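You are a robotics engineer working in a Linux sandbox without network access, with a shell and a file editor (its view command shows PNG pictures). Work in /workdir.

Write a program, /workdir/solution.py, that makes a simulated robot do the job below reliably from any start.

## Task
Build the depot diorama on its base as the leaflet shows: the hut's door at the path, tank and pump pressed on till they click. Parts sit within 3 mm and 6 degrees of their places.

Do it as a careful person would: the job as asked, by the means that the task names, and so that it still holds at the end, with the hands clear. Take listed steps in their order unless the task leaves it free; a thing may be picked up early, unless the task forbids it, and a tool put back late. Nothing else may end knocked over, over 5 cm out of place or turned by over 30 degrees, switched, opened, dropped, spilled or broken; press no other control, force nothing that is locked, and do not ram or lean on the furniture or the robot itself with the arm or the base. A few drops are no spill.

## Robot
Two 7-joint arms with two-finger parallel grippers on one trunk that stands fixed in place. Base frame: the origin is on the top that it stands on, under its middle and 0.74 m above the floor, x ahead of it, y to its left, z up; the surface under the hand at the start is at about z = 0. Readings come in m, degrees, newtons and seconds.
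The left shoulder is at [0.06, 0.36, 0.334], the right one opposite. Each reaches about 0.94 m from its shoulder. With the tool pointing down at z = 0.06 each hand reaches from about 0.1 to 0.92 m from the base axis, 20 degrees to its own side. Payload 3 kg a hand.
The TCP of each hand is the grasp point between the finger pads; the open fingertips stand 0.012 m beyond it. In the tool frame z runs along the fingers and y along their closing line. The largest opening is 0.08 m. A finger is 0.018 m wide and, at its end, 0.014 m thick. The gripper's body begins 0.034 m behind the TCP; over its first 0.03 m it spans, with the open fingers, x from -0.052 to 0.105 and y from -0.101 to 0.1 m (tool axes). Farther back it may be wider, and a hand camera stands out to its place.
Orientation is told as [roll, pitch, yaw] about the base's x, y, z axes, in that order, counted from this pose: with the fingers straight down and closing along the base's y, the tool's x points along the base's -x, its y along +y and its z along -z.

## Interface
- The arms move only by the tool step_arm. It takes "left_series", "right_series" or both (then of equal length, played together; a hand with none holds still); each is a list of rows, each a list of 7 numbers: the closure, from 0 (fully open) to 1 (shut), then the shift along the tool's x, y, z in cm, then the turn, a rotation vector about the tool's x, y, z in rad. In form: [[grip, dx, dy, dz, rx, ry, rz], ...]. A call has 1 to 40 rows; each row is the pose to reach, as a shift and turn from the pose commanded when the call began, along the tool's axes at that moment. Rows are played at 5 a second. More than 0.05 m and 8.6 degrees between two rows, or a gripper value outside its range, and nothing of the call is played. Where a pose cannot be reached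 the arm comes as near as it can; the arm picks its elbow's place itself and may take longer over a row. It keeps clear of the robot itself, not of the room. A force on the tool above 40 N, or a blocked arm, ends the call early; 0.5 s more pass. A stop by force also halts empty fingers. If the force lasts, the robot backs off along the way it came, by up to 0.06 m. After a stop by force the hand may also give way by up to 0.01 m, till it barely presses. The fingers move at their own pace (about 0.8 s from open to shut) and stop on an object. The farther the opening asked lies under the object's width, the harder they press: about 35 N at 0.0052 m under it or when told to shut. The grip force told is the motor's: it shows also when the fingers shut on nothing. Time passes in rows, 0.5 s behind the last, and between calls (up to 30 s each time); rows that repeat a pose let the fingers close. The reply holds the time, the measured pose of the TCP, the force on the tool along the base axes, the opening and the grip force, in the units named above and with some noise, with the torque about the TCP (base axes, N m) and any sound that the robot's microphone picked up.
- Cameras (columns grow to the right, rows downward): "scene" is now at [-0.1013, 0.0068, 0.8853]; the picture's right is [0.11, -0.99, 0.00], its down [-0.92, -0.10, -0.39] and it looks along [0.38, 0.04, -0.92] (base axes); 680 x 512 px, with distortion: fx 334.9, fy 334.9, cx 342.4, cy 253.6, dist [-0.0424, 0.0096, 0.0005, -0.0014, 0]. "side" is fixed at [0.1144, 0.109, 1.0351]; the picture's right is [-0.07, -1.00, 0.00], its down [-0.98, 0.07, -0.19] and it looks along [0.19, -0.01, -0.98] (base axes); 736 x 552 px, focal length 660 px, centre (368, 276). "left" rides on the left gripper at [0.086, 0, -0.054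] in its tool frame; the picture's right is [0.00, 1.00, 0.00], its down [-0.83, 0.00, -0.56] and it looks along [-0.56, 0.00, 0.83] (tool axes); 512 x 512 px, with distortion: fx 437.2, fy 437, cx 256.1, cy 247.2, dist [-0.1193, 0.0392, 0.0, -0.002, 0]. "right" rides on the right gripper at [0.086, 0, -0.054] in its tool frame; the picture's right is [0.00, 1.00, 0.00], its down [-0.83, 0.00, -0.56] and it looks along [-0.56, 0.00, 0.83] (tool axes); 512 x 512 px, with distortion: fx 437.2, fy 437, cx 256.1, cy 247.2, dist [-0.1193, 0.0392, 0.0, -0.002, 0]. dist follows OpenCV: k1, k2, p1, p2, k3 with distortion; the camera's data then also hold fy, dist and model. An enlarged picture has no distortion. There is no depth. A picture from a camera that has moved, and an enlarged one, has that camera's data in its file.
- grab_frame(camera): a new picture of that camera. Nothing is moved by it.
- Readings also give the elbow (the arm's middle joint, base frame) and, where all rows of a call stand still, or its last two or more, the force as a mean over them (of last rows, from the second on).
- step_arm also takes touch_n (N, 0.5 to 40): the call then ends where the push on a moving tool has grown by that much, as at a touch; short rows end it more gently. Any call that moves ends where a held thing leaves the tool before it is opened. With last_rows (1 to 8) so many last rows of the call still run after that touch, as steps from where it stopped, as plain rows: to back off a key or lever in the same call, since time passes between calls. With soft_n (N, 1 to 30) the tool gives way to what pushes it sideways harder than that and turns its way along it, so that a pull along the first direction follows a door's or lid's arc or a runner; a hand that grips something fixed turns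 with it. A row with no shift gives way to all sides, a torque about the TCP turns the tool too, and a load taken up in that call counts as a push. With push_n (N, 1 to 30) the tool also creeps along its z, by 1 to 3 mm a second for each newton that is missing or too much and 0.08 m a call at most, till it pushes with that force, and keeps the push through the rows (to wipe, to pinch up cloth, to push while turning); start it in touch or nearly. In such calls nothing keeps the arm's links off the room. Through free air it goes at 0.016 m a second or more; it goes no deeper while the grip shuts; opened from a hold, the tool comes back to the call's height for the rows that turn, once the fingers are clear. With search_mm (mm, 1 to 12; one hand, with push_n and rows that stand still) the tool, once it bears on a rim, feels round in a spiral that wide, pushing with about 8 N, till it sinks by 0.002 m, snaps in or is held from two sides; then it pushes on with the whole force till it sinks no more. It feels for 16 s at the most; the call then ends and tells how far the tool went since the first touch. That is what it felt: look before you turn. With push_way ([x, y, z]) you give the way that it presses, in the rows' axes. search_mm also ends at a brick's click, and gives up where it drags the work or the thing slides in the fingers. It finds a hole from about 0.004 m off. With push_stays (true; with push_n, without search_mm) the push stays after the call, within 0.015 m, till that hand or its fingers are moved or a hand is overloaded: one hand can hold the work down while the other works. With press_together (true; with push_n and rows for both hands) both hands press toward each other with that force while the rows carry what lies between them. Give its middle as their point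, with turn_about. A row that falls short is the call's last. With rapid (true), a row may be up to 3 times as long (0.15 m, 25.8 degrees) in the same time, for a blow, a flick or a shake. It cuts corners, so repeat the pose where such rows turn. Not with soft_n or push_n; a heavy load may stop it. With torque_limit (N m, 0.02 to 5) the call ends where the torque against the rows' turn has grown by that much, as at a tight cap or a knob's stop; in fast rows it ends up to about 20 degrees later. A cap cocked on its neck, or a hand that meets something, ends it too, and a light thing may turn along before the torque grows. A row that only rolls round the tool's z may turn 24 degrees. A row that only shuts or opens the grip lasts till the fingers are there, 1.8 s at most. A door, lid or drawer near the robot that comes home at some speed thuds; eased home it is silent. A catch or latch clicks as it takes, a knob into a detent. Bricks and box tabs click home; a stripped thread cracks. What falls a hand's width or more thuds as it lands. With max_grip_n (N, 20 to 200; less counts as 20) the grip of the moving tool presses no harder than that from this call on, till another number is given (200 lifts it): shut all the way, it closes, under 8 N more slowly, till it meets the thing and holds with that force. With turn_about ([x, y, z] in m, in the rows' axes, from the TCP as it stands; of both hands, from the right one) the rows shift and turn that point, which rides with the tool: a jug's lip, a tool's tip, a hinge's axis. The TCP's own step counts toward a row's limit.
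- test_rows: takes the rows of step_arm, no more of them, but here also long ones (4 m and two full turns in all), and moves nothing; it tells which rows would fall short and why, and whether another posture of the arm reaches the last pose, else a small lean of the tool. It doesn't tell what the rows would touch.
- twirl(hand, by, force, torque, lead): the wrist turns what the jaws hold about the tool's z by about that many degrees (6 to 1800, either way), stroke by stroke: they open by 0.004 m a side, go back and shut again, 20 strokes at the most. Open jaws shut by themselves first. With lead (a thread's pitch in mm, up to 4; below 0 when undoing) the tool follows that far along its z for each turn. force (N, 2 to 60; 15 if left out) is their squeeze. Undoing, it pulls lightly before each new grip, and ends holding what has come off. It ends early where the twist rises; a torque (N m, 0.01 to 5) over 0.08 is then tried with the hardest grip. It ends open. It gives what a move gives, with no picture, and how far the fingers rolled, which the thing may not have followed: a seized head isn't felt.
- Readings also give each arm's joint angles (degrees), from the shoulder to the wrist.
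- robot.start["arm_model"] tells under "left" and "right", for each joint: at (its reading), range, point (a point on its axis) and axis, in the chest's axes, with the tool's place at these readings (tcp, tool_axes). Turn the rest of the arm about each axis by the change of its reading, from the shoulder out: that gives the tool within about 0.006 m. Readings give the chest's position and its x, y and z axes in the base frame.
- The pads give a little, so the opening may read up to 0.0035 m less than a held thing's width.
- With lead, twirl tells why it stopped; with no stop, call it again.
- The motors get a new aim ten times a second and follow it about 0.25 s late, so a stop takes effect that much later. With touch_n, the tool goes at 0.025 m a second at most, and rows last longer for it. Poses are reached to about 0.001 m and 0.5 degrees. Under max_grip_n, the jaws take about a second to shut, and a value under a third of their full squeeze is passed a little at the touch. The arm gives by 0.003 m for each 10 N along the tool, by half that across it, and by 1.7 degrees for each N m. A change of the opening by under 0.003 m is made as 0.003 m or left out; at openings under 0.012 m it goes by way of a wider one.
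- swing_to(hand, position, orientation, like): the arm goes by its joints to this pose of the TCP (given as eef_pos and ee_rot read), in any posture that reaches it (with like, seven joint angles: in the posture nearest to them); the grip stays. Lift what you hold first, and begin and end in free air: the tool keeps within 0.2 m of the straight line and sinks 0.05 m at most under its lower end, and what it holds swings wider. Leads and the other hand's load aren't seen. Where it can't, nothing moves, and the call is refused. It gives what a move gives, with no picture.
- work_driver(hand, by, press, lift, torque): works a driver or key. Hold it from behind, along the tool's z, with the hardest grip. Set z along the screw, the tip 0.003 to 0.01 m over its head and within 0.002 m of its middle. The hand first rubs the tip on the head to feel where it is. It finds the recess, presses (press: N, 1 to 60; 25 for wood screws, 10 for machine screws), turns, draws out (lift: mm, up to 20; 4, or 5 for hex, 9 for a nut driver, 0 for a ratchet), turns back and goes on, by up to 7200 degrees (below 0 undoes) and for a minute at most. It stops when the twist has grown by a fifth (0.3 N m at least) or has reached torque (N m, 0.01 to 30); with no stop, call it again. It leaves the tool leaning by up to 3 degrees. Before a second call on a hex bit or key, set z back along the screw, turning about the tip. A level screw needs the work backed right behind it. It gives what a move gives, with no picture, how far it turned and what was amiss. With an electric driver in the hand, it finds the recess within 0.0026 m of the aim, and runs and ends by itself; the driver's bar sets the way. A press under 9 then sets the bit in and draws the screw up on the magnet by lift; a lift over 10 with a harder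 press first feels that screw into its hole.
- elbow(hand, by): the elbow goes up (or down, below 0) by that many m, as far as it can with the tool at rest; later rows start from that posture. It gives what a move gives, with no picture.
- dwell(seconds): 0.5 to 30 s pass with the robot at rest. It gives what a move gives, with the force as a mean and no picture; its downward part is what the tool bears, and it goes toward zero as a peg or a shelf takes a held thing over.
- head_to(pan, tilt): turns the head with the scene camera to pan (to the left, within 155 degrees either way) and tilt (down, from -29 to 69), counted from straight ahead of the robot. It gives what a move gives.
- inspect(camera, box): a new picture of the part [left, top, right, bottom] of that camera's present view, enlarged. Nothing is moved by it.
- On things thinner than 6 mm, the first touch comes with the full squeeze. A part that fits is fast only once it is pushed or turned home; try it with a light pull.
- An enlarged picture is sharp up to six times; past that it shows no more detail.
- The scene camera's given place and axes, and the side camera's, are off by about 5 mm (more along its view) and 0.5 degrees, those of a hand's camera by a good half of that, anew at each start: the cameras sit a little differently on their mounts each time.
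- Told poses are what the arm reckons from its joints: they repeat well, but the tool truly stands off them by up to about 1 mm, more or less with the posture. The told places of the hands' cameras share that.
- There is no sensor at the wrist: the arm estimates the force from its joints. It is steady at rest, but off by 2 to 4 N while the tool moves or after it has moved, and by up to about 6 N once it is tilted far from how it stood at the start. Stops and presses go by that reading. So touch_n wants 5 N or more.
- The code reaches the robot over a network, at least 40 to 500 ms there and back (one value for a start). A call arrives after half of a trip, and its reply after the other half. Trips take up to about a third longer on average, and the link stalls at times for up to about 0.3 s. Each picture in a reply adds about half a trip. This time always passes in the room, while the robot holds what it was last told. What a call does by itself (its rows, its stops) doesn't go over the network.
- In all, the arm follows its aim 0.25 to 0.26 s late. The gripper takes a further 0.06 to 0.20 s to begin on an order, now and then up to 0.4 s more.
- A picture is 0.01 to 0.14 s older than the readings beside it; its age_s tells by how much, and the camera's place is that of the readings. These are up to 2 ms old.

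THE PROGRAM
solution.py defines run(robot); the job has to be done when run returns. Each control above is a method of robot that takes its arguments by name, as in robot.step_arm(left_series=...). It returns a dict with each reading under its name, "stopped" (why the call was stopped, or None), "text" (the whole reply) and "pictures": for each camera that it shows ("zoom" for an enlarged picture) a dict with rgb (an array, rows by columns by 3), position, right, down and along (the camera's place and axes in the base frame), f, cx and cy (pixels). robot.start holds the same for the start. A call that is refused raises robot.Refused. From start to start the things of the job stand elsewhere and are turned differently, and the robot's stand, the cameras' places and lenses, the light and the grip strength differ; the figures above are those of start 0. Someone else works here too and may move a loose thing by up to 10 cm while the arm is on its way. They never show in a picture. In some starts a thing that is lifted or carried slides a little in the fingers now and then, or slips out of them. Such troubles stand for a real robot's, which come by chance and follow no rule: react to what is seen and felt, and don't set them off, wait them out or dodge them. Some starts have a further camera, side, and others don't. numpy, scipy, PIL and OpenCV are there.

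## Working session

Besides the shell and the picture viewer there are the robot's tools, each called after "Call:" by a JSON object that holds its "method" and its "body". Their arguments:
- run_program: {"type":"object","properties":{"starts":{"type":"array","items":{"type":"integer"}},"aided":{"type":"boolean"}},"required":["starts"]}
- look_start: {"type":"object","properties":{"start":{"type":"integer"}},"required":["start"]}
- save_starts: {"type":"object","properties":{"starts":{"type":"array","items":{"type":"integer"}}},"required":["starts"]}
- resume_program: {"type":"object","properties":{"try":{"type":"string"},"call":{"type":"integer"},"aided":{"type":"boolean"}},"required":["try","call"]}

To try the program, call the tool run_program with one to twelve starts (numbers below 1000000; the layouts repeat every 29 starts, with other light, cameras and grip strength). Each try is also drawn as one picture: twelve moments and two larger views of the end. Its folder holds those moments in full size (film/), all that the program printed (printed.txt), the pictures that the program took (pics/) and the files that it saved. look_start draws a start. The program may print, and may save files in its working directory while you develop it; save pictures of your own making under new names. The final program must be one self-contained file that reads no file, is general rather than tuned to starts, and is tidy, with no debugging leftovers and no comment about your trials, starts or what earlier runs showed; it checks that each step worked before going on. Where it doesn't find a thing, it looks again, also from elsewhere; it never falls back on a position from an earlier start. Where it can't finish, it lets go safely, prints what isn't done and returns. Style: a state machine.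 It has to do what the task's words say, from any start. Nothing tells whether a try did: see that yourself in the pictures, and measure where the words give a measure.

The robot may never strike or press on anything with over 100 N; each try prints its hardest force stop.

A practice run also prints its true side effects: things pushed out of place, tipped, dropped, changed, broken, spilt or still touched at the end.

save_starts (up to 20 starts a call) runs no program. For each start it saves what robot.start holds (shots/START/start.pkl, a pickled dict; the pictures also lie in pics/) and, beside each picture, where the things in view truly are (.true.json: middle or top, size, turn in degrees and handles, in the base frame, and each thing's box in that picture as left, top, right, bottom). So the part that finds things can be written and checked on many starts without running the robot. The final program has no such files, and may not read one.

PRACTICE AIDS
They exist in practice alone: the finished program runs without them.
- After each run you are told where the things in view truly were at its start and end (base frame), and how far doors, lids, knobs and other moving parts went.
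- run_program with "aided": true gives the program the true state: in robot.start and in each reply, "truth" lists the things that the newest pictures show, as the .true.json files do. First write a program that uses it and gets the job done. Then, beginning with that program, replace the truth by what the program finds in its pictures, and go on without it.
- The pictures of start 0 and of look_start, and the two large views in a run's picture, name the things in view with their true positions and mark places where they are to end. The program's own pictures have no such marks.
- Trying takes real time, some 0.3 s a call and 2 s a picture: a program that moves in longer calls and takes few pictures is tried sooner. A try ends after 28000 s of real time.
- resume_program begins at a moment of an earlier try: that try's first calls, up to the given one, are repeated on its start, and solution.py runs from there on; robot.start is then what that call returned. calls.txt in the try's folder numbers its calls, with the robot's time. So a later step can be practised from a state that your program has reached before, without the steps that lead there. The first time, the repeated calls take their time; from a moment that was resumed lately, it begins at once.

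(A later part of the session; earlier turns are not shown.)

```bash
cd /workdir && cat src/a_head.py src/b_shapes.py
```

```text
"""Builds the depot diorama in the order of its leaflet.

The kit is found in the head and hand cameras by matching solid models of its
parts. Each part is picked, measured in the hand, aimed at its seat by sight
and eased home by touch. A state machine (class Builder) runs the steps and
checks each of them.
"""
import collections
import enum
import itertools

import cv2
import numpy as np
from scipy.sparse.csgraph import dijkstra
from scipy.spatial import ConvexHull, cKDTree
from scipy.spatial.distance import cdist
from scipy.spatial.transform import Rotation

MM = 0.001
HANDS = ('left', 'right')
X, Y, Z = np.eye(3)


# ---------------------------------------------------------------- geometry

def unit(v):
    v = np.asarray(v, float)
    return v / (np.linalg.norm(v, axis=-1, keepdims=True) + 1e-12)


def frame(rot=None, at=(0, 0, 0)):
    pose = np.eye(4)
    if rot is not None:
        pose[:3, :3] = rot
    pose[:3, 3] = at
    return pose


def shift(x=0.0, y=0.0, z=0.0):
    return frame(at=(x, y, z))


def turn(axis, degrees):
    return frame(cv2.Rodrigues(unit(axis) * np.radians(degrees))[0])


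def inverse(pose):
    return frame(pose[:3, :3].T, -pose[:3, :3].T @ pose[:3, 3])


def apply(pose, points):
    return np.asarray(points) @ pose[:3, :3].T + pose[:3, 3]


def from_twist(v):
    return frame(cv2.Rodrigues(np.array(v[3:6], float))[0], v[:3])


def to_twist(pose):
    return np.r_[pose[:3, 3], Rotation.from_matrix(pose[:3, :3]).as_rotvec()]


def gap(a, b):
    """Distance (m) and angle (degrees) between two poses."""
    v = to_twist(inverse(a) @ b)
    return np.linalg.norm(v[:3]), np.degrees(np.linalg.norm(v[3:]))


def blend(a, b, share):
    return a @ from_twist(to_twist(inverse(a) @ b) * share)


def angle_between(u, v):
    return np.degrees(np.arccos(np.clip(unit(u) @ unit(v), -1, 1)))


def swing_onto(u, v):
    """The smallest turn that takes direction u to direction v."""
    axis = np.cross(unit(u), unit(v))
    if np.linalg.norm(axis) < 1e-9:
        axis = np.cross(u, X if abs(unit(u)[0]) < 0.9 else Y)
    return turn(axis, angle_between(u, v))


def about(point, rotation):
    return frame(at=point) @ rotation @ frame(at=-np.asarray(point))


def other(hand):
    return HANDS[1 - HANDS.index(hand)]
# ------------------------------------------------------ solid models (in mm)

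# Colour of a face that looks up, on a scale where the bare table is 128 grey.
PAINT = {
    'table': (128, 128, 128), 'ground': (123, 103, 75), 'grass': (72, 89, 51),
    'stone': (130, 126, 120), 'post': (66, 53, 42), 'plinth': (56, 44, 36),
    'hole': (28, 20, 14), 'steel': (118, 114, 110), 'board': (57, 71, 89),
    'holder': (112, 90, 60), 'wall': (168, 157, 128), 'frame': (175, 172, 168),
    'glass': (30, 36, 42), 'door': (42, 68, 45), 'tile': (104, 51, 42),
    'gable': (130, 117, 94), 'brick': (119, 81, 62), 'iron': (36, 36, 38),
    'timber': (74, 60, 50), 'tank': (72, 98, 119), 'hoop': (32, 35, 38),
    'red': (128, 42, 38), 'cream': (168, 158, 142), 'picket': (160, 156, 149),
    'fir': (44, 66, 42), 'bark': (62, 51, 42), 'foot': (110, 106, 98),
    'paper': (185, 180, 175), 'figure': (92, 78, 56), 'rubber': (44, 44, 45), 'robot': (150, 150, 152),
}
MATERIALS = list(PAINT)
ALBEDO = np.array([PAINT[m] for m in MATERIALS], float)
FILM = 0.02


def block(x, y, z):
    return np.array(list(itertools.product(x, y, z)), float)


def slab(cx, cy, wx, wy, z0, z1):
    return block((cx - wx / 2, cx + wx / 2), (cy - wy / 2, cy + wy / 2), (z0, z1))


def lathe(profile, cx=0.0, cy=0.0, sides=16):
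    a = np.arange(sides) * 2 * np.pi / sides
    widen = 2 / (1 + np.cos(np.pi / sides))
    return np.vstack([np.c_[cx + widen * r * np.cos(a), cy + widen * r * np.sin(a),
                            np.full(sides, z)] for r, z in profile])


def prism(outline, z0, z1):
    outline = np.reshape(outline, (-1, 2))
    return np.vstack([np.c_[outline, np.full(len(outline), z)] for z in (z0, z1)])


def rod(a, b, radius):
    a, b = np.array(a, float), np.array(b, float)
    along = lathe([(radius, 0), (radius, np.linalg.norm(b - a))], sides=6)
    return apply(swing_onto(Z, b - a), along) + a


def fan(material, outline, z):
    """A painted patch of any star shape, as thin triangles."""
    rim = np.reshape(outline, (-1, 2))
    return [(material, prism([rim.mean(0), p, q], z - FILM, z))
            for p, q in zip(rim, np.roll(rim, 1, 0))]


class Solid:
    """A rigid body made of coloured convex pieces."""

    def __init__(self, pieces, spacing=3.0):
        self.pieces, self.hulls, self.materials, self.spacing = pieces, [], [], spacing * MM
        planes, edges, normals = [], [], []
        for material, points in pieces:
            points = np.unique(np.round(points, 4), axis=0) * MM
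            hull = ConvexHull(points)
            _, first, face = np.unique(np.round(hull.equations * [1, 1, 1, 100], 3) + 0.0, axis=0,
                                       return_index=True, return_inverse=True)
            for i, k in itertools.product(range(len(face)), range(3)):
                j = hull.neighbors[i, k]
                if i < j and face[i] != face[j]:
                    edges.append(points[np.delete(hull.simplices[i], k)])
                    normals.append(hull.equations[[i, j], :3])
            planes.append(hull.equations[first])
            self.hulls.append(hull)
            self.materials.append(MATERIALS.index(material))
        self.materials = np.array(self.materials)
        self.corners = [h.points[h.vertices] for h in self.hulls]
        self.planes = np.vstack(planes)
        self.plane_count = np.array([len(p) for p in planes])
        self.plane_start = np.cumsum(self.plane_count) - self.plane_count
        edges, normals = np.array(edges), np.array(normals)
        long_enough = np.linalg.norm(edges[:, 0] - edges[:, 1], axis=1) > 0.3 * MM
        self.edges, self.edge_normals = edges[long_enough], normals[long_enough]
        self.centres = np.array([(c.min(0) + c.max(0)) / 2 for c in self.corners])
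        self.radii = np.array([np.linalg.norm(c - m, axis=1).max()
                               for c, m in zip(self.corners, self.centres)])
        points = np.vstack(self.corners)
        self.outer = points[ConvexHull(points).vertices]
        self.low, self.high = points.min(0), points.max(0)
        self.centre = (self.low + self.high) / 2
        self.radius = np.linalg.norm(points - self.centre, axis=1).max()
        self._skin = None

    def cast(self, origin, rays):
        """First hits of unit rays: their indices, depths, materials and normals."""
        to = self.centre - origin
        near = np.flatnonzero(to @ to - (rays @ to) ** 2 <= self.radius ** 2)
        to = self.centres - origin
        ray, piece = np.nonzero((to * to).sum(1) - (rays[near] @ to.T) ** 2 <= self.radii ** 2)
        if not len(ray):
            return ray, np.zeros(0), ray, np.zeros((0, 3))
        ray, count = near[ray], self.plane_count[piece]
        start = np.cumsum(count) - count
        plane = np.arange(count.sum()) + np.repeat(self.plane_start[piece] - start, count)
        slope = np.einsum('ij,ij->i', self.planes[plane, :3], rays[np.repeat(ray, count)])
        slope[slope == 0] = 1e-12
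        depth = -(self.planes[:, :3] @ origin + self.planes[:, 3])[plane] / slope
        entering = np.where(slope < 0, depth, -np.inf)
        enter = np.maximum.reduceat(entering, start)
        leave = np.minimum.reduceat(np.where(slope > 0, depth, np.inf), start)
        face = np.maximum.reduceat(np.where(entering == np.repeat(enter, count), plane, -1), start)
        hit = np.flatnonzero((enter < leave) & (enter > 0))
        hit = hit[np.lexsort((enter[hit], ray[hit]))]
        hit = hit[np.unique(ray[hit], return_index=True)[1]]
        return ray[hit], enter[hit], self.materials[piece[hit]], self.planes[face[hit], :3]

    def distance(self, points):
        """A lower bound of the points' distance from the body; below 0 inside."""
        beyond = points @ self.planes[:, :3].T + self.planes[:, 3]
        return np.maximum.reduceat(beyond, self.plane_start, axis=1).min(1)

    @property
    def skin(self):
        """Points spread over the surface."""
        if self._skin is None:
            points = []
            for hull in self.hulls:
                for a, b, c in hull.points[hull.simplices]:
                    n, m = (int(np.linalg.norm(v - a) / self.spacing * 1.5) + 1 for v in (b, c))
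                    u, v = np.meshgrid(np.linspace(0, 1, n + 1), np.linspace(0, 1, m + 1))
                    inside = u + v <= 1 + 1e-9
                    points.append(a + np.outer(u[inside], b - a) + np.outer(v[inside], c - a))
            points = np.vstack(points)
            points = points[np.argsort(-np.linalg.norm(points - self.centre, axis=1))]
            cells = np.round(points / self.spacing).astype(int)
            self._skin = points[np.unique(cells, axis=0, return_index=True)[1]]
        return self._skin


GROUND = 24.0
HUT = (-62.0, 42.0)
TOWER = (62.0, 56.0)
PUMP_PIN = (28.2, -28.0)
TREE_HOLE = (104.0, -6.0)
POLE_SOCKET = (-116.0, -34.0)
FENCE_SEATS = ((2.2, -82.0), (92.2, -82.0))
SQUARE = list(itertools.product((-1, 1), repeat=2))
LAWNS = (
    '-38.8 -84 -34.6 -92.1 -22 -94.7 -7.6 -95 8.1 -95.8 20 -93 34.4 -91.9 39.6 -87.9 41.8 -83.7 '
    '40.6 -80.3 31.5 -76.7 9.1 -72.6 -7 -72.2 -31.2 -76.9 -38.2 -80.5',
    '133.8 -83.9 120.5 -76.6 98.9 -71.8 72.8 -73.9 56.4 -76.1 48.4 -79.8 49.8 -84.3 56.8 -91.7 '
    '71.2 -93.1 83.2 -95.2 99 -96.1 112.6 -94.8',
    '-115.2 -22.5 -126.4 -26.2 -131.3 -33 -134 -40 -136 -47.8 -133.2 -56.5 -126.8 -69.4 '
    '-119.9 -74.2 -113.3 -73.8 -110 -70.4 -106.2 -63.5 -101.8 -57.7 -102.8 -47.8 -102.5 -39.2 '
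    '-104.9 -31.6 -109.2 -24.4',
    '-119.9 -74.2 -127.7 -77.2 -128.8 -80.6 -131.8 -84.2 -129.7 -87.8 -126.3 -91.2 -115.7 -94.8 '
    '-109.3 -94.8 -101.9 -93.2 -95.6 -88.2 -91.9 -84.1 -93.8 -80.4 -102.2 -75.4 -113.3 -73.8',
    '112.6 27 95.3 23.8 90.2 13 83.1 4.9 83 -20.7 89.2 -30.4 96.7 -38.4 103.6 -44.1 113.1 -45.2 '
    '120.3 -37.6 129.4 -32 133.8 -20.7 135.4 -7.7 131.8 4 129.2 16.2 119.9 19.8',
    '115.8 93.7 109.1 93 102.2 90.7 96.8 86.3 91.8 79.9 91.8 71.9 96.8 61 102.1 53 116.3 50.4 '
    '122.3 53.6 132.2 64.5 130.8 72.3 130.8 79.5 127.8 85.7',
    '6.1 95.4 0.7 92.8 -2.4 88.6 -4.6 76.9 -4.8 69.7 -2.8 63.4 5.7 58 10.9 57.2 19.2 64 21 69.5 '
    '20.4 82.3 18.2 87.6 15.5 91.2 10.3 95.6')


def make_base():
    paint, ring, hole = (GROUND + k * FILM for k in (1, 2, 3))
    pieces = [('plinth', slab(0, 0, 280, 204, 0, 10)), ('ground', slab(0, 0, 274, 198, 10, GROUND)),
              ('stone', slab(*HUT, 94.2, 62.2, GROUND, paint)),
              ('stone', slab(*PUMP_PIN, 36.3, 26.2, GROUND, paint)),
              ('steel', lathe([(3.5, GROUND), (3.5, GROUND + 8), (2.5, GROUND + 10)], *PUMP_PIN)),
              ('ground', lathe([(7.5, paint), (7.5, ring)], *POLE_SOCKET)),
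              ('hole', slab(*POLE_SOCKET, 12.6, 8.6, ring, hole))]
    pieces += [('stone', slab(HUT[0], -2.45 - 14.02 * k, 22.2, 11.3, GROUND, paint)) for k in range(7)]
    for lawn in LAWNS:
        pieces += fan('grass', [float(v) for v in lawn.split()], paint)
    holes = [(TOWER[0] + 17 * a, TOWER[1] + 17 * b, 3.25) for a, b in SQUARE]
    holes += [(x + side, y, 3.25) for x, y in FENCE_SEATS for side in (-28, 28)]
    for x, y, r in holes + [(*TREE_HOLE, 5.1)]:
        pieces += [('ground', lathe([(r + 1.55, paint), (r + 1.55, ring)], x, y)),
                   ('hole', lathe([(r, ring), (r, hole)], x, y))]
    for a, b in SQUARE:
        for xs, ys in (((-7, 7), (2.8, 7)), ((2.8, 7), (-7, 2.8)), ((-2.8, 2.8), (-2.8, 2.8)),
                       ((-7, -2.8), (-7, -2.8))):
            pieces.append(('post', block(HUT[0] + a * (50 + np.array(xs)),
                                         HUT[1] + b * (34 + np.array(ys)), (GROUND, 68))))
    return Solid(pieces, 4)


def make_wall(length, windows):
    def painted(material, x, width, z0, z1, layer):
        return material, slab(x, 0, width, 5 + 0.2 * layer, z0, z1)
    pieces = [('wall', slab(0, 0, length, 5, 0, 56))]
    for x in windows:
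        pieces.append(painted('frame', x, 20, 21, 43, 1))
        pieces += [painted('glass', x + 4.6 * a, 7.8, 27.6 + 5.1 * b, 36.4 + 5.1 * b, 2)
                   for a, b in SQUARE]
    if not windows:
        pieces += [painted('frame', 0, 26, 1, 48.5, 1), painted('door', 0, 21.5, 1, 46, 2)]
    return Solid(pieces)


def make_roof():
    def section(points, half):
        return np.array([(x, y, z) for x in (-half, half) for y, z in points], float)
    pieces = [('gable', section([(-37, 8), (37, 8), (0, 29)], 53.5)),
              ('gable', slab(0, 0, 93, 61, 0, 8)),
              ('brick', slab(0, 0, 22, 22, 22, 48)),
              ('hole', lathe([(5.3, 48), (5.3, 48 + FILM)]))]
    pieces += [('tile', section([(s * 40, 6.5), (s * 40.5, 7.6), (0, 30.5), (0, 29)], 55)) for s in (-1, 1)]
    return Solid(pieces)


def make_trestle():
    pieces = [('timber', slab(0, 0, 46, 46, 73, 85)),
              ('steel', lathe([(3.5, 85), (3.5, 93), (2.5, 95)]))]
    for a, b in SQUARE:
        pieces.append(('timber', lathe([(1.7, 0), (2.9, 2), (2.9, 73)], 17 * a, 17 * b, 10)))
        pieces += [('timber', rod((17 * a, 17 * b, 22), (x, y, 68), 1))
                   for x, y in ((-17 * a, 17 * b), (17 * a, -17 * b))]
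    return Solid(pieces)


def make_tank():
    pieces = [('tank', lathe([(22.2, 0), (22.2, 33)], sides=32)),
              ('tank', lathe([(23, 33), (23, 34.2), (0.5, 42)], sides=32)),
              ('hole', lathe([(4, -FILM), (4, 0)]))]
    pieces += [('hoop', lathe([(22.5, z - 0.75), (22.5, z + 0.75)], sides=32)) for z in (14, 22.2, 30.4)]
    return Solid(pieces)


def make_pump():
    return Solid([('red', lathe([(10.2, 0), (10.2, 4.5), (8.5, 6.5)])),
                  ('red', lathe([(8.5, 6.5), (8.5, 30.5)])),
                  ('cream', lathe([(8.65, 22.5), (8.65, 27.5)])),
                  ('red', lathe([(8.5, 30.5), (9.4, 31.7), (9.4, 36.5), (4, 39.5)])),
                  ('cream', lathe([(3, 39.5), (6.3, 41.3), (7.8, 45), (6.2, 49), (2, 51)], sides=12)),
                  ('hole', lathe([(4, -FILM), (4, 0)]))], 2)


def make_pipe():
    return Solid([('iron', lathe([(3.6, 0), (5, 1.8), (5, 34)])),
                  ('iron', lathe([(8.2, 34), (8.2, 35.7), (0.8, 41)]))], 2)


def make_tree():
    tiers = [('fir', lathe([(23 - 3.05 * k, 48 + 12 * k), (0.3, 78 + 12 * k)])) for k in range(5)]
    return Solid([('bark', lathe([(3.7, 0), (4.9, 1.8), (4.9, 48)]))] + tiers)


def make_pole():
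    foot = np.vstack([slab(0, 0, 10.4, 6.4, 0, 22.5), slab(0, 0, 12, 6.4, 1, 21.5), slab(0, 0, 10.4, 8, 1, 21.5)])
    pieces = [('foot', foot), ('bark', lathe([(3.9, 22.5), (3.3, 140)]))]
    for width, z, stands in ((40, 130, (10, 17)), (30, 116, (5, 12))):
        pieces.append(('bark', slab(0, 0, width, 4, z - 2, z + 2)))
        pieces += [('picket', lathe([(1.3, z + 2), (2, z + 4.5), (1, z + 7.5)], s * x, 0, 6))
                   for x in stands for s in (-1, 1)]
    return Solid(pieces, 2)


def make_fence():
    pieces = [('picket', lathe([(1.8, 0), (3, 1.8), (3, 48.2), (1.8, 50)], x, 0)) for x in (-28, 28)]
    pieces += [('picket', slab(0, 0, 70, 3, z, z + 3)) for z in (23, 37)]
    outline = ((-2, 18), (2, 18), (2, 44), (0, 47), (-2, 44))
    for k in (-5, -3, -2, -1, 0, 1, 2, 3, 5):
        pieces.append(('picket', np.array([(7 * k + x, y, z) for x, z in outline for y in (-2.4, 2.4)])))
    return Solid(pieces, 2)


def make_board(holders):
    a = np.radians(np.arange(0, 91, 30))
    rim = [(sx * (80 + 10 * c), sy * (140 + 10 * s)) for sx, sy in SQUARE for c, s in zip(np.cos(a), np.sin(a))]
    return Solid([('board', prism(rim, 0, 8))] + [('holder', slab(x, y, wx, wy, 8, top))
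                                                  for x, y, wx, wy, top in holders], 4)


def make_leaflet():
    face = shift(0, -96, 1) @ turn(X, 62)
    prop = np.array([(x, y, z) for x in (-210, 210) for y, z in ((-93, 0), (45, 262), (96, 0))], float)
    figures = (((74, 11), (168, 11), (168, 79), (74, 79)), ((-92, 32), (-10, 13), (13, 49), (-10, 72), (-72, 78)),
               ((-201, 209), (-143, 194), (-128, 220), (-183, 231)))
    return Solid([('paper', prop), ('paper', apply(face, block((-210, 210), (0, 300), (-2, 0))))]
                 + [('figure', apply(face, prism(outline, 0, FILM))) for outline in figures], 10)


def make_mast():
    post = np.vstack([slab(8, 0, 32, 26, 90, 91), slab(-165, 0, 32, 26, 850, 851)])
    return Solid([('robot', piece) for piece in (lathe([(50, 0), (50, 50)]), post, block((-120, 72), (-28, 28), (50, 97)),
                                                 block((-170, -70), (-50, 50), (850, 950)))], 8)


def make_fingers(opening):
    """Both fingers in the tool's frame, so many mm apart."""
    tip = [(s * x, z) for x, z in ((8.8, -5.6), (8.8, 8.4), (7.7, 10.7), (5.6, 12.2)) for s in (-1, 1)]
    pad, back = (np.array([(x, y, z) for x, z in tip for y in ys]) for ys in ((0, 9.45), (9.45, 14.2)))
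    shank = np.vstack([block((-8.8, 8.8), (8.4, 14.2), (-5.6,)), block((-10.4, 10.4), (19, 25.5), (-24,))])
    pieces = [('rubber', pad), ('robot', back), ('robot', shank),
              ('robot', block((-10.4, 10.4), (12, 25.5), (-35, -24)))]
    return Solid([(material, (points + (0, opening / 2, 0)) * (1, side, 1))
                  for material, points in pieces for side in (-1, 1)])


WALLS = ('window wall', 'end wall', 'door wall')
FIXTURES = ('base', 'yard board', 'hut board', 'leaflet')
BOARD_TOP = 8
HOLDERS = {'hut board': (('window wall', 0, 125), ('end wall', 0, 73), ('door wall', 0, 21), ('end wall', 0, -31)),
           'yard board': (('pole', -55, 125), ('fence', -39, -61), ('fence', -39, -121))}
SOLIDS = {
    'base': make_base(), 'window wall': make_wall(94, (-22, 22)), 'door wall': make_wall(94, ()),
    'end wall': make_wall(62, (0,)), 'roof': make_roof(), 'pipe': make_pipe(),
    'trestle': make_trestle(), 'tank': make_tank(), 'pump': make_pump(), 'tree': make_tree(),
    'pole': make_pole(), 'fence': make_fence(), 'leaflet': make_leaflet(),
    'hut board': make_board([(0, y + s, 52, 6, 22) for _, _, y in HOLDERS['hut board'] for s in (-6, 6)]),
    'yard board': make_board([(-55, 125, 28, 24, 24), (49, 123, 26, 26, 24), (49, -121, 26, 26, 24),
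                              (-39, -61, 76, 16, 22), (-39, -121, 76, 16, 22)]),
}
PALM = Solid([('robot', block((-21, 21), (-101, 101), (-112, -35)))])
TABLE = Solid([('table', block((-100, 800), (-1500, 1500), (-30, 0)))])
MAST = make_mast()

# In how many turns about its own axis a thing looks alike; 0 for round things.
FOLDS = {**dict.fromkeys(SOLIDS, 2), **dict.fromkeys(('pipe', 'tank', 'pump', 'tree'), 0), 'trestle': 4,
         **dict.fromkeys(FIXTURES, 1)}
# The ways in which a thing can lie, beside standing upright.
LIES = {'pipe': ((Y, 84.3),), 'pump': ((Y, 91.4),), 'trestle': ((Y, 87.5), (Y, 154)),
        'tank': ((Y, 88.6), (Y, 161)), 'tree': ((Y, 107), (Y, 68)), 'pole': ((X, 90),), 'fence': ((X, 90),),
        'roof': ((X, 126), (Y, 90), (X, 180)), **dict.fromkeys(WALLS, ((X, 90),))}
# What a thing is recognised by: a board with its parts, the leaflet by its lowest figures.
LOOKS = {**SOLIDS, 'leaflet': Solid(SOLIDS['leaflet'].pieces[2:4] + [('paper', block((-92, 168), (-96, -95), (0, 1)))]),
         **{board: Solid(SOLIDS[board].pieces + [(material, points + (x, y, BOARD_TOP)) for kind, x, y in holders
                                                 for material, points in SOLIDS[kind].pieces])
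            for board, holders in HOLDERS.items()}}
```

```bash
cd /workdir && cat src/c_vision.py src/d_arm.py src/e_rig.py
```

```text
# ------------------------------------------------------------------ pictures

def tone(rgb):
    """Log brightness and two colour coordinates."""
    r, g, b = np.moveaxis(np.log(np.maximum(rgb, 0) + 8), -1, 0)
    return np.stack([(r + g + b) / 3, r - g, (r + g) / 2 - b], -1)


def unlike(seen, wanted):
    """How far seen tones are from wanted ones, as a sum of squares."""
    strength, hue = np.hypot(wanted[..., 1], wanted[..., 2]), np.arctan2(wanted[..., 1], wanted[..., 2])
    a, b = np.sin(hue), np.cos(hue)
    d = seen - wanted
    return ((d[..., 0] / 0.33) ** 2
            + ((d[..., 1] * a + d[..., 2] * b) / (0.05 + 0.16 * strength)) ** 2
            + ((d[..., 1] * b - d[..., 2] * a) / (0.035 + 0.05 * strength)) ** 2)


class Camera:
    """What has been learnt of a camera: how it sits on its mount, and its colour cast."""

    def __init__(self, name):
        self.name, self.correction, self.gain = name, np.eye(4), np.ones(3)
        self.doubt = np.linalg.inv(leeway(3, 4, 0.25, 0.25) if name in HANDS else leeway(5, 8, 0.5, 0.5))

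    def learn(self, view, solid, fit, true_pose, known):
        """Corrects the mount by a fit of a body whose pose is known, with that information matrix."""
        rot, lever = view.pose[:3, :3], apply(fit.pose, solid.centre) - view.eye
        slopes = np.block([[rot, np.cross(rot.T, lever).T], [np.zeros((3, 3)), rot]])
        noise = 4 * np.linalg.inv(fit.information + leeway(50, 50, 20, 20)) + np.linalg.inv(known)
        trust = self.doubt @ slopes.T @ np.linalg.inv(slopes @ self.doubt @ slopes.T + noise)
        self.correction = self.correction @ from_twist(-trust @ offset_from(fit.pose, true_pose, solid.centre))
        self.doubt = self.doubt - trust @ slopes @ self.doubt


class View:
    """A picture without distortion. Its screens are the parts of the robot that may hide things in it."""

    def __init__(self, picture, camera):
        self.camera, self.screens = camera, []
        self.f, self.middle = picture['f'], np.array([picture['cx'], picture['cy']])
        rgb = np.asarray(picture['rgb'])
        self.size = np.array(rgb.shape[1::-1])
        if picture.get('dist') is not None:
            lens = np.array([[self.f, 0, self.middle[0]], [0, picture.get('fy', self.f), self.middle[1]], [0, 0, 1]])
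            ideal = lens.copy()
            ideal[1, 1] = self.f
            rgb = cv2.undistort(rgb, lens, np.asarray(picture['dist'], float), None, ideal)
        self.rgb = rgb
        axes = np.array([picture['right'], picture['down'], picture['along']]).T
        self.told = frame(Rotation.from_matrix(axes).as_matrix(), picture['position'])
        self.balance(camera.gain)

    def balance(self, gain):
        self.image = cv2.GaussianBlur((self.rgb * gain).astype(np.float32), (0, 0), 0.7)

    @property
    def pose(self):
        return self.told @ self.camera.correction

    @property
    def eye(self):
        return self.pose[:3, 3]

    def project(self, points):
        p = (np.asarray(points) - self.eye) @ self.pose[:3, :3]
        return p[..., :2] / np.maximum(p[..., 2:], 1e-3) * self.f + self.middle

    def rays(self, pixels):
        d = (np.asarray(pixels, float) - self.middle) / self.f
        return unit(np.concatenate([d, np.ones_like(d[..., :1])], -1) @ self.pose[:3, :3].T)

    def on_level(self, pixels, z):
        rays = self.rays(pixels)
        return self.eye + rays * ((z - self.eye[2]) / np.minimum(rays[..., 2:], -1e-3))

    def shows(self, points, border=4):
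        pixels = self.project(points)
        return np.all((pixels >= border) & (pixels <= self.size - 1 - border), -1)

    def pixel_size(self, point):
        return np.linalg.norm(point - self.eye) / self.f

    def sample(self, pixels):
        pixels = pixels.astype(np.float32)
        return cv2.remap(self.image, pixels[..., 0], pixels[..., 1], cv2.INTER_LINEAR,
                         borderMode=cv2.BORDER_REPLICATE)


def trace(bodies, eye, rays):
    """What the rays meet first among (solid, pose) bodies: body, depth, material, normal."""
    depth, body = np.full(len(rays), np.inf), np.full(len(rays), -1)
    material, normal = np.zeros(len(rays), int), np.tile(Z, (len(rays), 1))
    for k, (solid, pose) in enumerate(bodies):
        i, d, m, n = solid.cast(apply(inverse(pose), eye), rays @ pose[:3, :3])
        nearer = d < depth[i]
        i = i[nearer]
        body[i], depth[i], material[i], normal[i] = k, d[nearer], m[nearer], n[nearer] @ pose[:3, :3].T
    return body, depth, material, normal


def shaded(material, normal):
    return tone(ALBEDO[material] * np.interp(normal[:, 2], (-1, 0, 1), (0.4, 0.65, 1))[:, None])


class Outline:
    """Points on the edges that a body should show in a view, and the edges found near them."""

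    def __init__(self, view, solid, pose, around, count):
        self.view = view
        eye = apply(inverse(pose), view.eye)
        facing = np.einsum('ijk,ik->ij', solid.edge_normals, eye - solid.edges[:, 0]) > 0
        sharp = np.einsum('ij,ij->i', solid.edge_normals[:, 0], solid.edge_normals[:, 1]) < 0.75
        edges = solid.edges[(facing[:, 0] != facing[:, 1]) | (facing[:, 0] & sharp)]
        ends = view.project(apply(pose, edges))
        inside = np.clip(ends, 0, view.size)
        run = ends[:, 1] - ends[:, 0]
        step = max(3.0, np.linalg.norm(inside[:, 1] - inside[:, 0], axis=1).sum() / (3 * count))
        length = np.minimum(np.linalg.norm(run, axis=1), 3000)
        marks = np.diff(np.floor(np.r_[0, np.cumsum(length)] / step)).astype(int)
        edge = np.repeat(np.arange(len(edges)), marks)
        share = (np.arange(len(edge)) - np.repeat(np.cumsum(marks) - marks, marks) + 0.5) / marks[edge]
        points = edges[edge, 0] + share[:, None] * (edges[edge, 1] - edges[edge, 0])
        keep = view.shows(apply(pose, points))
        points, across = points[keep], unit(run[edge[keep]]) @ [[0, 1], [-1, 0]]

        bodies = [(solid, pose)] + list(around) + view.screens
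        offsets = apply(pose, points) - view.eye
        keep = trace(bodies, view.eye, unit(offsets))[1] > np.linalg.norm(offsets, axis=1) - 0.2 * MM
        points, across = points[keep], across[keep]
        pixels = view.project(apply(pose, points))
        sides = np.vstack([pixels - 1.6 * across, pixels + 1.6 * across])
        body, _, material, normal = trace(bodies, view.eye, view.rays(sides))
        own, tones = (body == 0).reshape(2, -1), shaded(material, normal).reshape(2, -1, 3)
        contrast = np.linalg.norm((tones[1] - tones[0]) * [1, 2, 2], axis=1)
        keep = own.any(0) & ((contrast > 0.25) | ~own.all(0)) & ~(body > len(around)).reshape(2, -1).any(0)
        self.points, self.across, self.pixels = points[keep], across[keep], pixels[keep]
        self.own, self.tones = own[:, keep], tones[:, keep]
        self.weight = np.clip(contrast[keep] / 0.4, 0.3, 1)
        self.scale = view.pixel_size(apply(pose, solid.centre))

    def search(self, reach):
        """Keeps, for each point, the best few edges within reach (pixels) across it."""
        steps = np.arange(-reach - 4, reach + 5)
        line = self.view.sample(self.pixels[:, None] + steps[:, None] * self.across[:, None])
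        rise = (line[:, 2:] - line[:, :-2])[:, 2:-2]
        level = rise.mean(-1, keepdims=True)
        rise = np.sqrt(level[..., 0] ** 2 + 1.5 * ((rise - level) ** 2).sum(-1))
        before, at, after = rise[:, :-2], rise[:, 1:-1], rise[:, 2:]
        place = steps[4:-4] + np.clip((after - before) / (2 * (2 * at - before - after) + 1e-6), -0.5, 0.5)
        tones = tone(line)
        sides = np.array([tones[:, 2:-6], tones[:, 6:-2]])
        seen = (sides[1] - sides[0]) * [1, 2, 2]
        strength = np.linalg.norm(seen, axis=-1)
        agree = np.einsum('ijk,ik->ij', unit(seen), unit((self.tones[1] - self.tones[0]) * [1, 2, 2]))
        wrong = 0.45 * unlike(sides, self.tones[:, :, None])
        wrong = np.where(self.own[:, :, None], wrong, np.minimum(wrong, 6) * 0.4).sum(0)
        merit = ((at >= before) & (at > after)) * np.clip((strength - 0.05) / 0.15, 0, 1)
        merit = merit * np.clip(0.7 + 0.6 * agree, 0.25, 1) / (1 + (wrong / 9) ** 2)
        best = np.argsort(-merit, axis=1)[:, :4]
        self.merit = np.take_along_axis(merit, best, 1)
        self.found = np.take_along_axis(place, best, 1) + (self.pixels * self.across).sum(1)[:, None]

    def misses(self, pose):
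        return self.found - (self.view.project(apply(pose, self.points)) * self.across).sum(1)[:, None]

    def slopes(self, pose, pivot):
        """How the points move across their edges with a shift, and a turn about the pivot."""
        points, rot = apply(pose, self.points), self.view.pose[:3, :3]
        p = (points - self.view.eye) @ rot
        pull = np.c_[self.across, -(self.across * p[:, :2]).sum(1) / p[:, 2]] * (self.view.f / p[:, 2:]) @ rot.T
        return np.c_[pull, np.cross(points - pivot, pull)]


class Fit:
    """A pose found in pictures. Its information matrix is for shifts, and turns about the body's centre."""

    def __init__(self, pose, quality=0.0, information=None, points=0):
        self.pose, self.quality, self.points = pose, quality, points
        self.information = np.zeros((6, 6)) if information is None else information


def leeway(sideways, up, tilt, spin):
    """The information matrix of a pose known to so many mm and degrees."""
    return np.diag(1 / np.r_[np.array([sideways, sideways, up]) * MM, np.radians([tilt, tilt, spin])] ** 2)


def offset_from(pose, start, centre):
    return np.r_[apply(pose, centre) - apply(start, centre),
                 cv2.Rodrigues(pose[:3, :3] @ start[:3, :3].T)[0].ravel()]


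def nudged(pose, change, centre):
    return shift(*change[:3]) @ about(apply(pose, centre), from_twist(np.r_[0, 0, 0, change[3:]])) @ pose


def fit_pose(solid, start, views, around, reach, prior, anchor=None, count=300, slack=0.0):
    """Moves a body from start till its edges lie on those of the views.

    reach is how far off it may be (m); prior is what is known of its pose beside the views, about
    anchor; slack is how truly the model renders its outline (m).
    """
    pose, anchor = start, start if anchor is None else anchor
    for span in (reach, reach / 3, 0):
        outlines = [o for o in (Outline(v, solid, pose, around, count) for v in views) if len(o.points) > 4]
        if not outlines:
            return Fit(start)
        for o in outlines:
            o.search(int(np.clip(max(span, 2 * slack) / o.scale + 3, 4, 90)))
        for width in np.geomspace(0.6, 0.04, 9):
            information, pull, matched = np.zeros((6, 6)), np.zeros(6), 0.0
            for o in outlines:
                sigma = max(0.7, width * span / o.scale, slack / o.scale)
                miss = o.misses(pose)
                like = o.merit * np.exp(-0.5 * (miss / sigma) ** 2)
                total = like.sum(1)
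                weight = o.weight * total / (total + 0.2) / sigma ** 2 * min(1, 60 / len(total))
                slopes = o.slopes(pose, apply(pose, solid.centre))
                information += (slopes.T * weight) @ slopes
                pull += slopes.T @ (weight * (like * miss).sum(1) / (total + 1e-9))
                tight = max(1.3, (0.25 * MM + slack) / o.scale)
                matched += o.weight @ (o.merit * np.exp(-0.5 * (miss / tight) ** 2)).max(1)
            change = np.linalg.solve(information + prior, pull - prior @ offset_from(pose, anchor, solid.centre))
            pose = nudged(pose, change, solid.centre)
    return Fit(pose, matched / sum(o.weight.sum() for o in outlines), information,
               sum(len(o.points) for o in outlines))
# ---------------------------------------------------------- the robot's body

DOWN = np.diag([-1.0, 1.0, -1.0])
UPPER_ARM, ELBOW_SET, FOREARM, WRIST_SET, TOOL_LENGTH = 0.316, 0.0825, 0.384, 0.088, 0.207
LINKS = ((0, 0, 0), (0, 0, -90), (0, UPPER_ARM, 90), (ELBOW_SET, 0, 90),
         (-ELBOW_SET, FOREARM, -90), (0, 0, 90), (WRIST_SET, 0, 90))
LINK_FRAMES = [turn(X, twist) @ shift(a, 0, d) for a, d, twist in LINKS]
FLANGE = shift(z=TOOL_LENGTH) @ turn(Z, 180)

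# Balls that cover the robot: link (0 the stand, 8 the tool), centre and radius in mm.
BALLS = np.array(
    [(0, x, y, z, r) for x, y, z, r in ((0, 0, -290, 76), (0, 0, -230, 66), (-60, 0, -270, 72),
                                        (-110, 45, -300, 52), (-110, -45, -300, 52))]
    + [(1, 0, 0, -175, 59), (1, 0, -15, -125, 59), (1, 0, -45, -65, 59), (1, 0, -75, 0, 60), (1, 0, -25, 0, 58),
       (2, 0, 0, 25, 58), (2, 0, 0, 75, 60), (2, 0, -65, 45, 59), (2, 0, -120, 15, 59), (2, 0, -170, 0, 58),
       (3, 0, 0, -100, 58), (3, 35, 25, -50, 58), (3, 82, 60, 0, 55), (3, 82, 15, 0, 53),
       (4, 0, 0, 15, 53), (4, 0, 0, 60, 55), (4, -45, 45, 30, 58), (4, -82, 95, 0, 58),
       (5, 0, 0, -235, 58), (5, 0, 30, -195, 50), (5, 0, 68, -150, 36), (5, 0, 85, -110, 31),
       (5, 0, 90, -65, 34), (5, 0, 82, 0, 52), (5, 0, 40, 0, 48),
       (6, 0, 0, 5, 49), (6, 45, 5, 0, 47), (6, 88, 35, 0, 48), (6, 88, -15, 0, 46),
       (8, 0, 0, -138, 48), (8, 0, -62, -132, 30)]
    + [(8, 0, y, z, 28) for y in (-80, -40, 0, 40, 80) for z in (-55, -90)]
    + [(8, -39, 0, -64, 27), (8, 93, 0, -68, 23), (8, 55, 0, -86, 18)], float)
BALL_LINK, BALL_AT, BALL_SIZE = BALLS[:, 0].astype(int), BALLS[:, 1:4] * MM, BALLS[:, 4] * MM
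HAND_BALLS = (BALL_LINK == 8) & (BALL_AT[:, 2] > -0.11)
BALL_PAIRS = np.array([(i, j) for i, j in itertools.combinations(range(len(BALLS)), 2)
                       if (BALL_LINK[i] <= 2 and BALL_LINK[j] >= 5 and (BALL_LINK[j] > 5 or BALL_AT[j, 2] > -0.16))
                       or (BALL_LINK[i] == 5 and HAND_BALLS[j])])

# Boxes that cover the hand, as low and high corners in the tool's frame.
HAND_BOXES = np.array([((-22, -102, -65), (22, 102, -34)), ((-31, -104, -115), (31, 104, -65)),
                       ((-53, -18, -83), (-22, 18, -45)), ((74, -16, -86), (111, 16, -51)),
                       ((28, -8, -102), (80, 8, -70)), ((-45, -45, -170), (45, 45, -108))]) * MM
HAND_CORNERS = np.vstack([block(*box.T) for box in HAND_BOXES])
FINGER_BOXES = np.array([((-9, 0, -9), (9, 14.5, 12)), ((-10, 7, -18), (10, 21, -9)),
                         ((-10.5, 11, -35), (10.5, 27, -18))]) * MM


def hand_boxes(narrow, wide):
    """The hand with the room that its fingers sweep between two openings."""
    finger = FINGER_BOXES + np.array([[0, narrow / 2, 0], [0, wide / 2, 0]])
    mirrored = finger * [1, -1, 1]
    mirrored[:, :, 1] = mirrored[:, ::-1, 1].copy()
    return np.vstack([HAND_BOXES, finger, mirrored])


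def hand_skin(narrow, wide):
    """Points all over the hand's boxes, closer together on the fingers."""
    points = []
    for k, (low, high) in enumerate(hand_boxes(narrow, wide)):
        counts = ((high - low) / (0.008 if k < len(HAND_BOXES) else 0.003)).astype(int) + 2
        grid = np.stack(np.meshgrid(*map(np.linspace, low, high, counts)), -1).reshape(-1, 3)
        points.append(grid[((grid == low) | (grid == high)).any(1)])
    return np.vstack(points)


def box_gap(boxes, points, most=0.02):
    """How near the points come to the boxes, up to a most."""
    x, y, z = points.T
    low, high = boxes[:, 0].min(0) - most, boxes[:, 1].max(0) + most
    points = points[(x > low[0]) & (x < high[0]) & (y > low[1]) & (y < high[1]) & (z < high[2])]
    squares = sum(np.maximum(np.maximum(boxes[:, 0, k, None] - p, p - boxes[:, 1, k, None]), 0) ** 2
                  for k, p in enumerate(points.T))
    return np.sqrt(squares.min(initial=most ** 2))


def hand_bodies(tool, opening):
    """The hand as its own camera sees it."""
    return [(make_fingers(opening / MM), tool), (PALM, tool)]


def signed_angle(a, b, axis):
    return np.arctan2((np.cross(a, b) * axis).sum(-1), (a * b).sum(-1))


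class Arm:
    """Kinematics of one arm. Postures are in radians, counted alike for both arms."""

    def __init__(self, hand, start):
        model = start['arm_model'][hand]
        self.shoulder = np.array(start['chest position']) + model['point'][0]
        side = model['axis'][0][2]
        self.sign = np.array([side, 1, side, -1, side, -1, side])
        self.zero = np.radians([0, 0, 0, 0, 0, 180, 0])
        self.low, self.high = np.sort(self.posture(np.transpose(model['range'])), axis=0)
        self.ball_at = BALL_AT * np.where(np.isin(BALL_LINK, (2, 4, 6))[:, None], (1, 1, side), (1, side, 1))

    def posture(self, reading):
        return np.radians(reading) * self.sign + self.zero

    def reading(self, posture):
        return np.degrees((posture - self.zero) * self.sign)

    def frames(self, postures):
        postures = np.atleast_2d(postures)
        chain = [np.tile(frame(at=self.shoulder), (len(postures), 1, 1))]
        for link, angle in zip(LINK_FRAMES, postures.T):
            joint = np.tile(np.eye(4), (len(postures), 1, 1))
            joint[:, 0, 0] = joint[:, 1, 1] = np.cos(angle)
            joint[:, 1, 0] = np.sin(angle)
            joint[:, 0, 1] = -joint[:, 1, 0]
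            chain.append(chain[-1] @ (link @ joint))
        return np.stack(chain + [chain[-1] @ FLANGE], 1)

    def tool(self, posture):
        return self.frames(posture)[0, -1]

    def balls(self, frames):
        links = frames[:, BALL_LINK]
        return np.einsum('nbij,bj->nbi', links[..., :3, :3], self.ball_at) + links[..., :3, 3]

    def spare(self, postures):
        """How far the joints are from their stops, at the least."""
        return np.minimum(postures - self.low, self.high - postures).min(-1)

    def solve(self, tool, step=8.0):
        """Postures that reach a pose, for every so many degrees of the last joint."""
        last = np.tile(np.arange(self.low[6] + 0.05, self.high[6], np.radians(step)), 2)
        branch = np.repeat([-1.0, 1.0], len(last) // 2)
        along = tool[:3, 2]
        out = -np.outer(np.cos(last), tool[:3, 0]) + np.outer(np.sin(last), tool[:3, 1])
        axis6 = np.cross(out, -along)
        line = tool[:3, 3] - TOOL_LENGTH * along - WRIST_SET * out - self.shoulder
        span = np.linalg.norm(line, axis=1)
        line /= span[:, None]
        upper, lower = np.hypot(UPPER_ARM, ELBOW_SET), np.hypot(FOREARM, ELBOW_SET)
        with np.errstate(invalid='ignore', divide='ignore'):
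            at_shoulder = np.arccos((upper ** 2 + span ** 2 - lower ** 2) / (2 * upper * span))
            at_wrist = np.arccos((lower ** 2 + span ** 2 - upper ** 2) / (2 * lower * span))
            lean3 = (at_shoulder + np.arctan2(ELBOW_SET, UPPER_ARM))[:, None]
            lean5 = (at_wrist + np.arctan2(ELBOW_SET, FOREARM))[:, None]
            share = (axis6 * line).sum(1, keepdims=True)
            swivel = branch[:, None] * np.arccos(share / np.sqrt(1 - share ** 2) / np.tan(lean5))
        u = unit(axis6 - share * line)
        elbow = np.cos(swivel) * u + np.sin(swivel) * np.cross(line, u)
        axis3 = np.cos(lean3) * line + np.sin(lean3) * elbow
        axis5 = np.cos(lean5) * line - np.sin(lean5) * elbow
        axis4 = np.cross(line, elbow)
        postures = []
        for side in (1, -1):
            first = np.arctan2(side * axis3[:, 1], side * axis3[:, 0])
            axis2 = np.c_[-np.sin(first), np.cos(first), np.zeros(len(first))]
            postures.append(np.c_[first, side * np.arccos(np.clip(axis3[:, 2], -1, 1)),
                                  signed_angle(axis2, -axis4, axis3), -(lean3 + lean5),
                                  signed_angle(axis4, axis6, axis5),
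                                  (signed_angle(axis5, -along, axis6) + 0.5) % (2 * np.pi) - 0.5, last])
        postures = np.vstack(postures)
        postures = postures[np.isfinite(postures).all(1)]
        return postures[self.spare(postures) > 0.02]

    def follow(self, posture, tools):
        """The postures along which the arm passes these poses from a posture, or None."""
        passed = []
        for tool in tools:
            before = posture
            for _ in range(12):
                frames = self.frames(posture)[0]
                error = offset_from(tool, frames[-1], np.zeros(3))
                if np.abs(error).max() < 1e-4:
                    break
                axes = frames[1:8, :3, 2]
                jacobian = np.c_[np.cross(axes, frames[-1, :3, 3] - frames[1:8, :3, 3]), axes].T
                ease = np.clip(np.minimum(posture - self.low, self.high - posture) / 0.25, 0.02, 1) ** 2
                step = ease * (jacobian.T @ np.linalg.solve((jacobian * ease) @ jacobian.T + 1e-6 * np.eye(6), error))
                posture = np.clip(posture + step, self.low, self.high)
            else:
                return None
            if np.abs(posture - before).max() > 0.5:
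                return None
            passed.append(posture)
        return np.array(passed)


def own_room(balls):
    """The least gap between the parts of one arm that could meet."""
    i, j = BALL_PAIRS.T
    return (np.linalg.norm(balls[:, i] - balls[:, j], axis=-1) - BALL_SIZE[i] - BALL_SIZE[j]).min(1)
# ------------------------------------------------------------ the controls

FULL_OPENING = 0.08


class Trouble(Exception):
    """A step did not go as it should."""


class Rig:
    """The robot's controls in terms of poses, with its latest readings."""

    def __init__(self, robot):
        self.robot, self.readings = robot, dict(robot.start, pictures=None)
        self.arms = {hand: Arm(hand, robot.start) for hand in HANDS}
        self.closure = {hand: max(0.0, 1 - self.opening(hand) / FULL_OPENING) for hand in HANDS}
        self.cameras = {name: Camera(name) for name in HANDS + ('scene',)}
        self.frames = {name: View(robot.start['pictures'][name], camera) for name, camera in self.cameras.items()}
        self.trim = dict.fromkeys(HANDS, np.eye(4))
        self.mount = {hand: inverse(self.tool(hand)) @ self.frames[hand].told for hand in HANDS}

    def call(self, control, **arguments):
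        try:
            reply = getattr(self.robot, control)(**arguments)
        except self.robot.Refused as refusal:
            raise Trouble(f'{control} was refused: {refusal}') from None
        self.readings.update(reply, pictures=None)
        return reply

    def tool(self, hand):
        """The tool's pose by the arm's readings, trimmed to agree with its camera's last picture."""
        rot = Rotation.from_euler('xyz', self.readings[hand + '_ee_rot'], degrees=True).as_matrix()
        return frame(rot @ DOWN, self.readings[hand + '_eef_pos']) @ self.trim[hand]

    def posture(self, hand):
        return self.arms[hand].posture(self.readings[hand + '_joint angles'])

    def opening(self, hand):
        return self.readings[hand + '_opening']

    def force(self, hand):
        return np.array(self.readings[hand + '_force'])

    def glide(self, hand, poses, pace=0.02, **options):
        """Moves the tool in straight lines through poses, by pace (m) a row. Tells why it stopped, if it did."""
        back = inverse(self.tool(hand))
        rows, last = [], np.zeros(6)
        for pose in poses:
            goal = to_twist(back @ pose)
            way, angle = np.linalg.norm((goal - last).reshape(2, 3), axis=1)
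            count = int(max(way / pace, angle / min(0.13, 8 * pace))) + 1
            rows += list(np.linspace(last, goal, count + 1)[1:])
            last = goal
        done = np.eye(4)
        for first in range(0, len(rows), 40):
            steps = [to_twist(inverse(done) @ from_twist(row)) for row in rows[first:first + 40]]
            series = [[self.closure[hand], *(100 * s[:3]).tolist(), *s[3:].tolist()] for s in steps]
            stopped = self.call('step_arm', **{hand + '_series': series}, **options)['stopped']
            if stopped:
                return stopped
            done = done @ from_twist(steps[-1])
        return None

    def set_jaws(self, hand, *openings, **options):
        """Takes the fingers through these openings with the tool at rest."""
        closures = [float(np.clip(1 - opening / FULL_OPENING, 0, 1)) for opening in openings]
        self.closure[hand] = closures[-1]
        self.call('step_arm', **{hand + '_series': [[c] + [0.0] * 6 for c in closures + closures[-1:]]}, **options)

    def push(self, hand, way, force, seconds=1.0, **options):
        """Lets the tool creep along a way till it pushes with a force. Returns the reply."""
        rows = [[self.closure[hand]] + [0.0] * 6] * int(5 * seconds)
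        return self.call('step_arm', **{hand + '_series': rows}, push_n=force,
                         push_way=(way @ self.tool(hand)[:3, :3]).tolist(), **options)

    def swing(self, hand, posture):
        arm = self.arms[hand]
        tool = arm.tool(posture)
        angles = Rotation.from_matrix(tool[:3, :3] @ DOWN).as_euler('xyz', degrees=True)
        return self.call('swing_to', hand=hand, position=tool[:3, 3].tolist(), orientation=angles.tolist(),
                         like=arm.reading(posture).tolist())['stopped']

    def balls(self, hand):
        arm = self.arms[hand]
        return arm.balls(arm.frames(self.posture(hand)))[0]

    def zoom_box(self, name, points):
        whole = self.frames[name]
        if name in HANDS:
            whole.told = self.tool(name) @ self.mount[name]
        pixels = np.clip(whole.project(points), 0, whole.size)
        share = np.clip((np.ptp(pixels, axis=0) / whole.size).max() + 0.04, 0.17, 1)
        half = share * whole.size / 2
        middle = np.clip((pixels.min(0) + pixels.max(0)) / 2, half, whole.size - half)
        return np.r_[middle - half, middle + half].round().astype(int).tolist() if share < 0.85 else None

    def view(self, name, points=None):
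        """A new picture; with points, enlarged on them."""
        box = None if points is None else self.zoom_box(name, points)
        if box:
            view = View(self.call('inspect', camera=name, box=box)['pictures']['zoom'], self.cameras[name])
        else:
            view = View(self.call('grab_frame', camera=name)['pictures'][name], self.cameras[name])
            self.frames[name].told = view.told
        if name in HANDS:
            self.trim[name] = self.trim[name] @ inverse(self.tool(name)) @ view.told @ inverse(self.mount[name])
            view.screens = hand_bodies(self.tool(name), self.opening(name))
        for hand in HANDS:
            shown = BALL_LINK < (5 if hand == name else 9)
            view.screens.append((Balls(self.balls(hand)[shown], BALL_SIZE[shown] + 0.008), np.eye(4)))
        view.screens.append((MAST, np.eye(4)))
        return view
```

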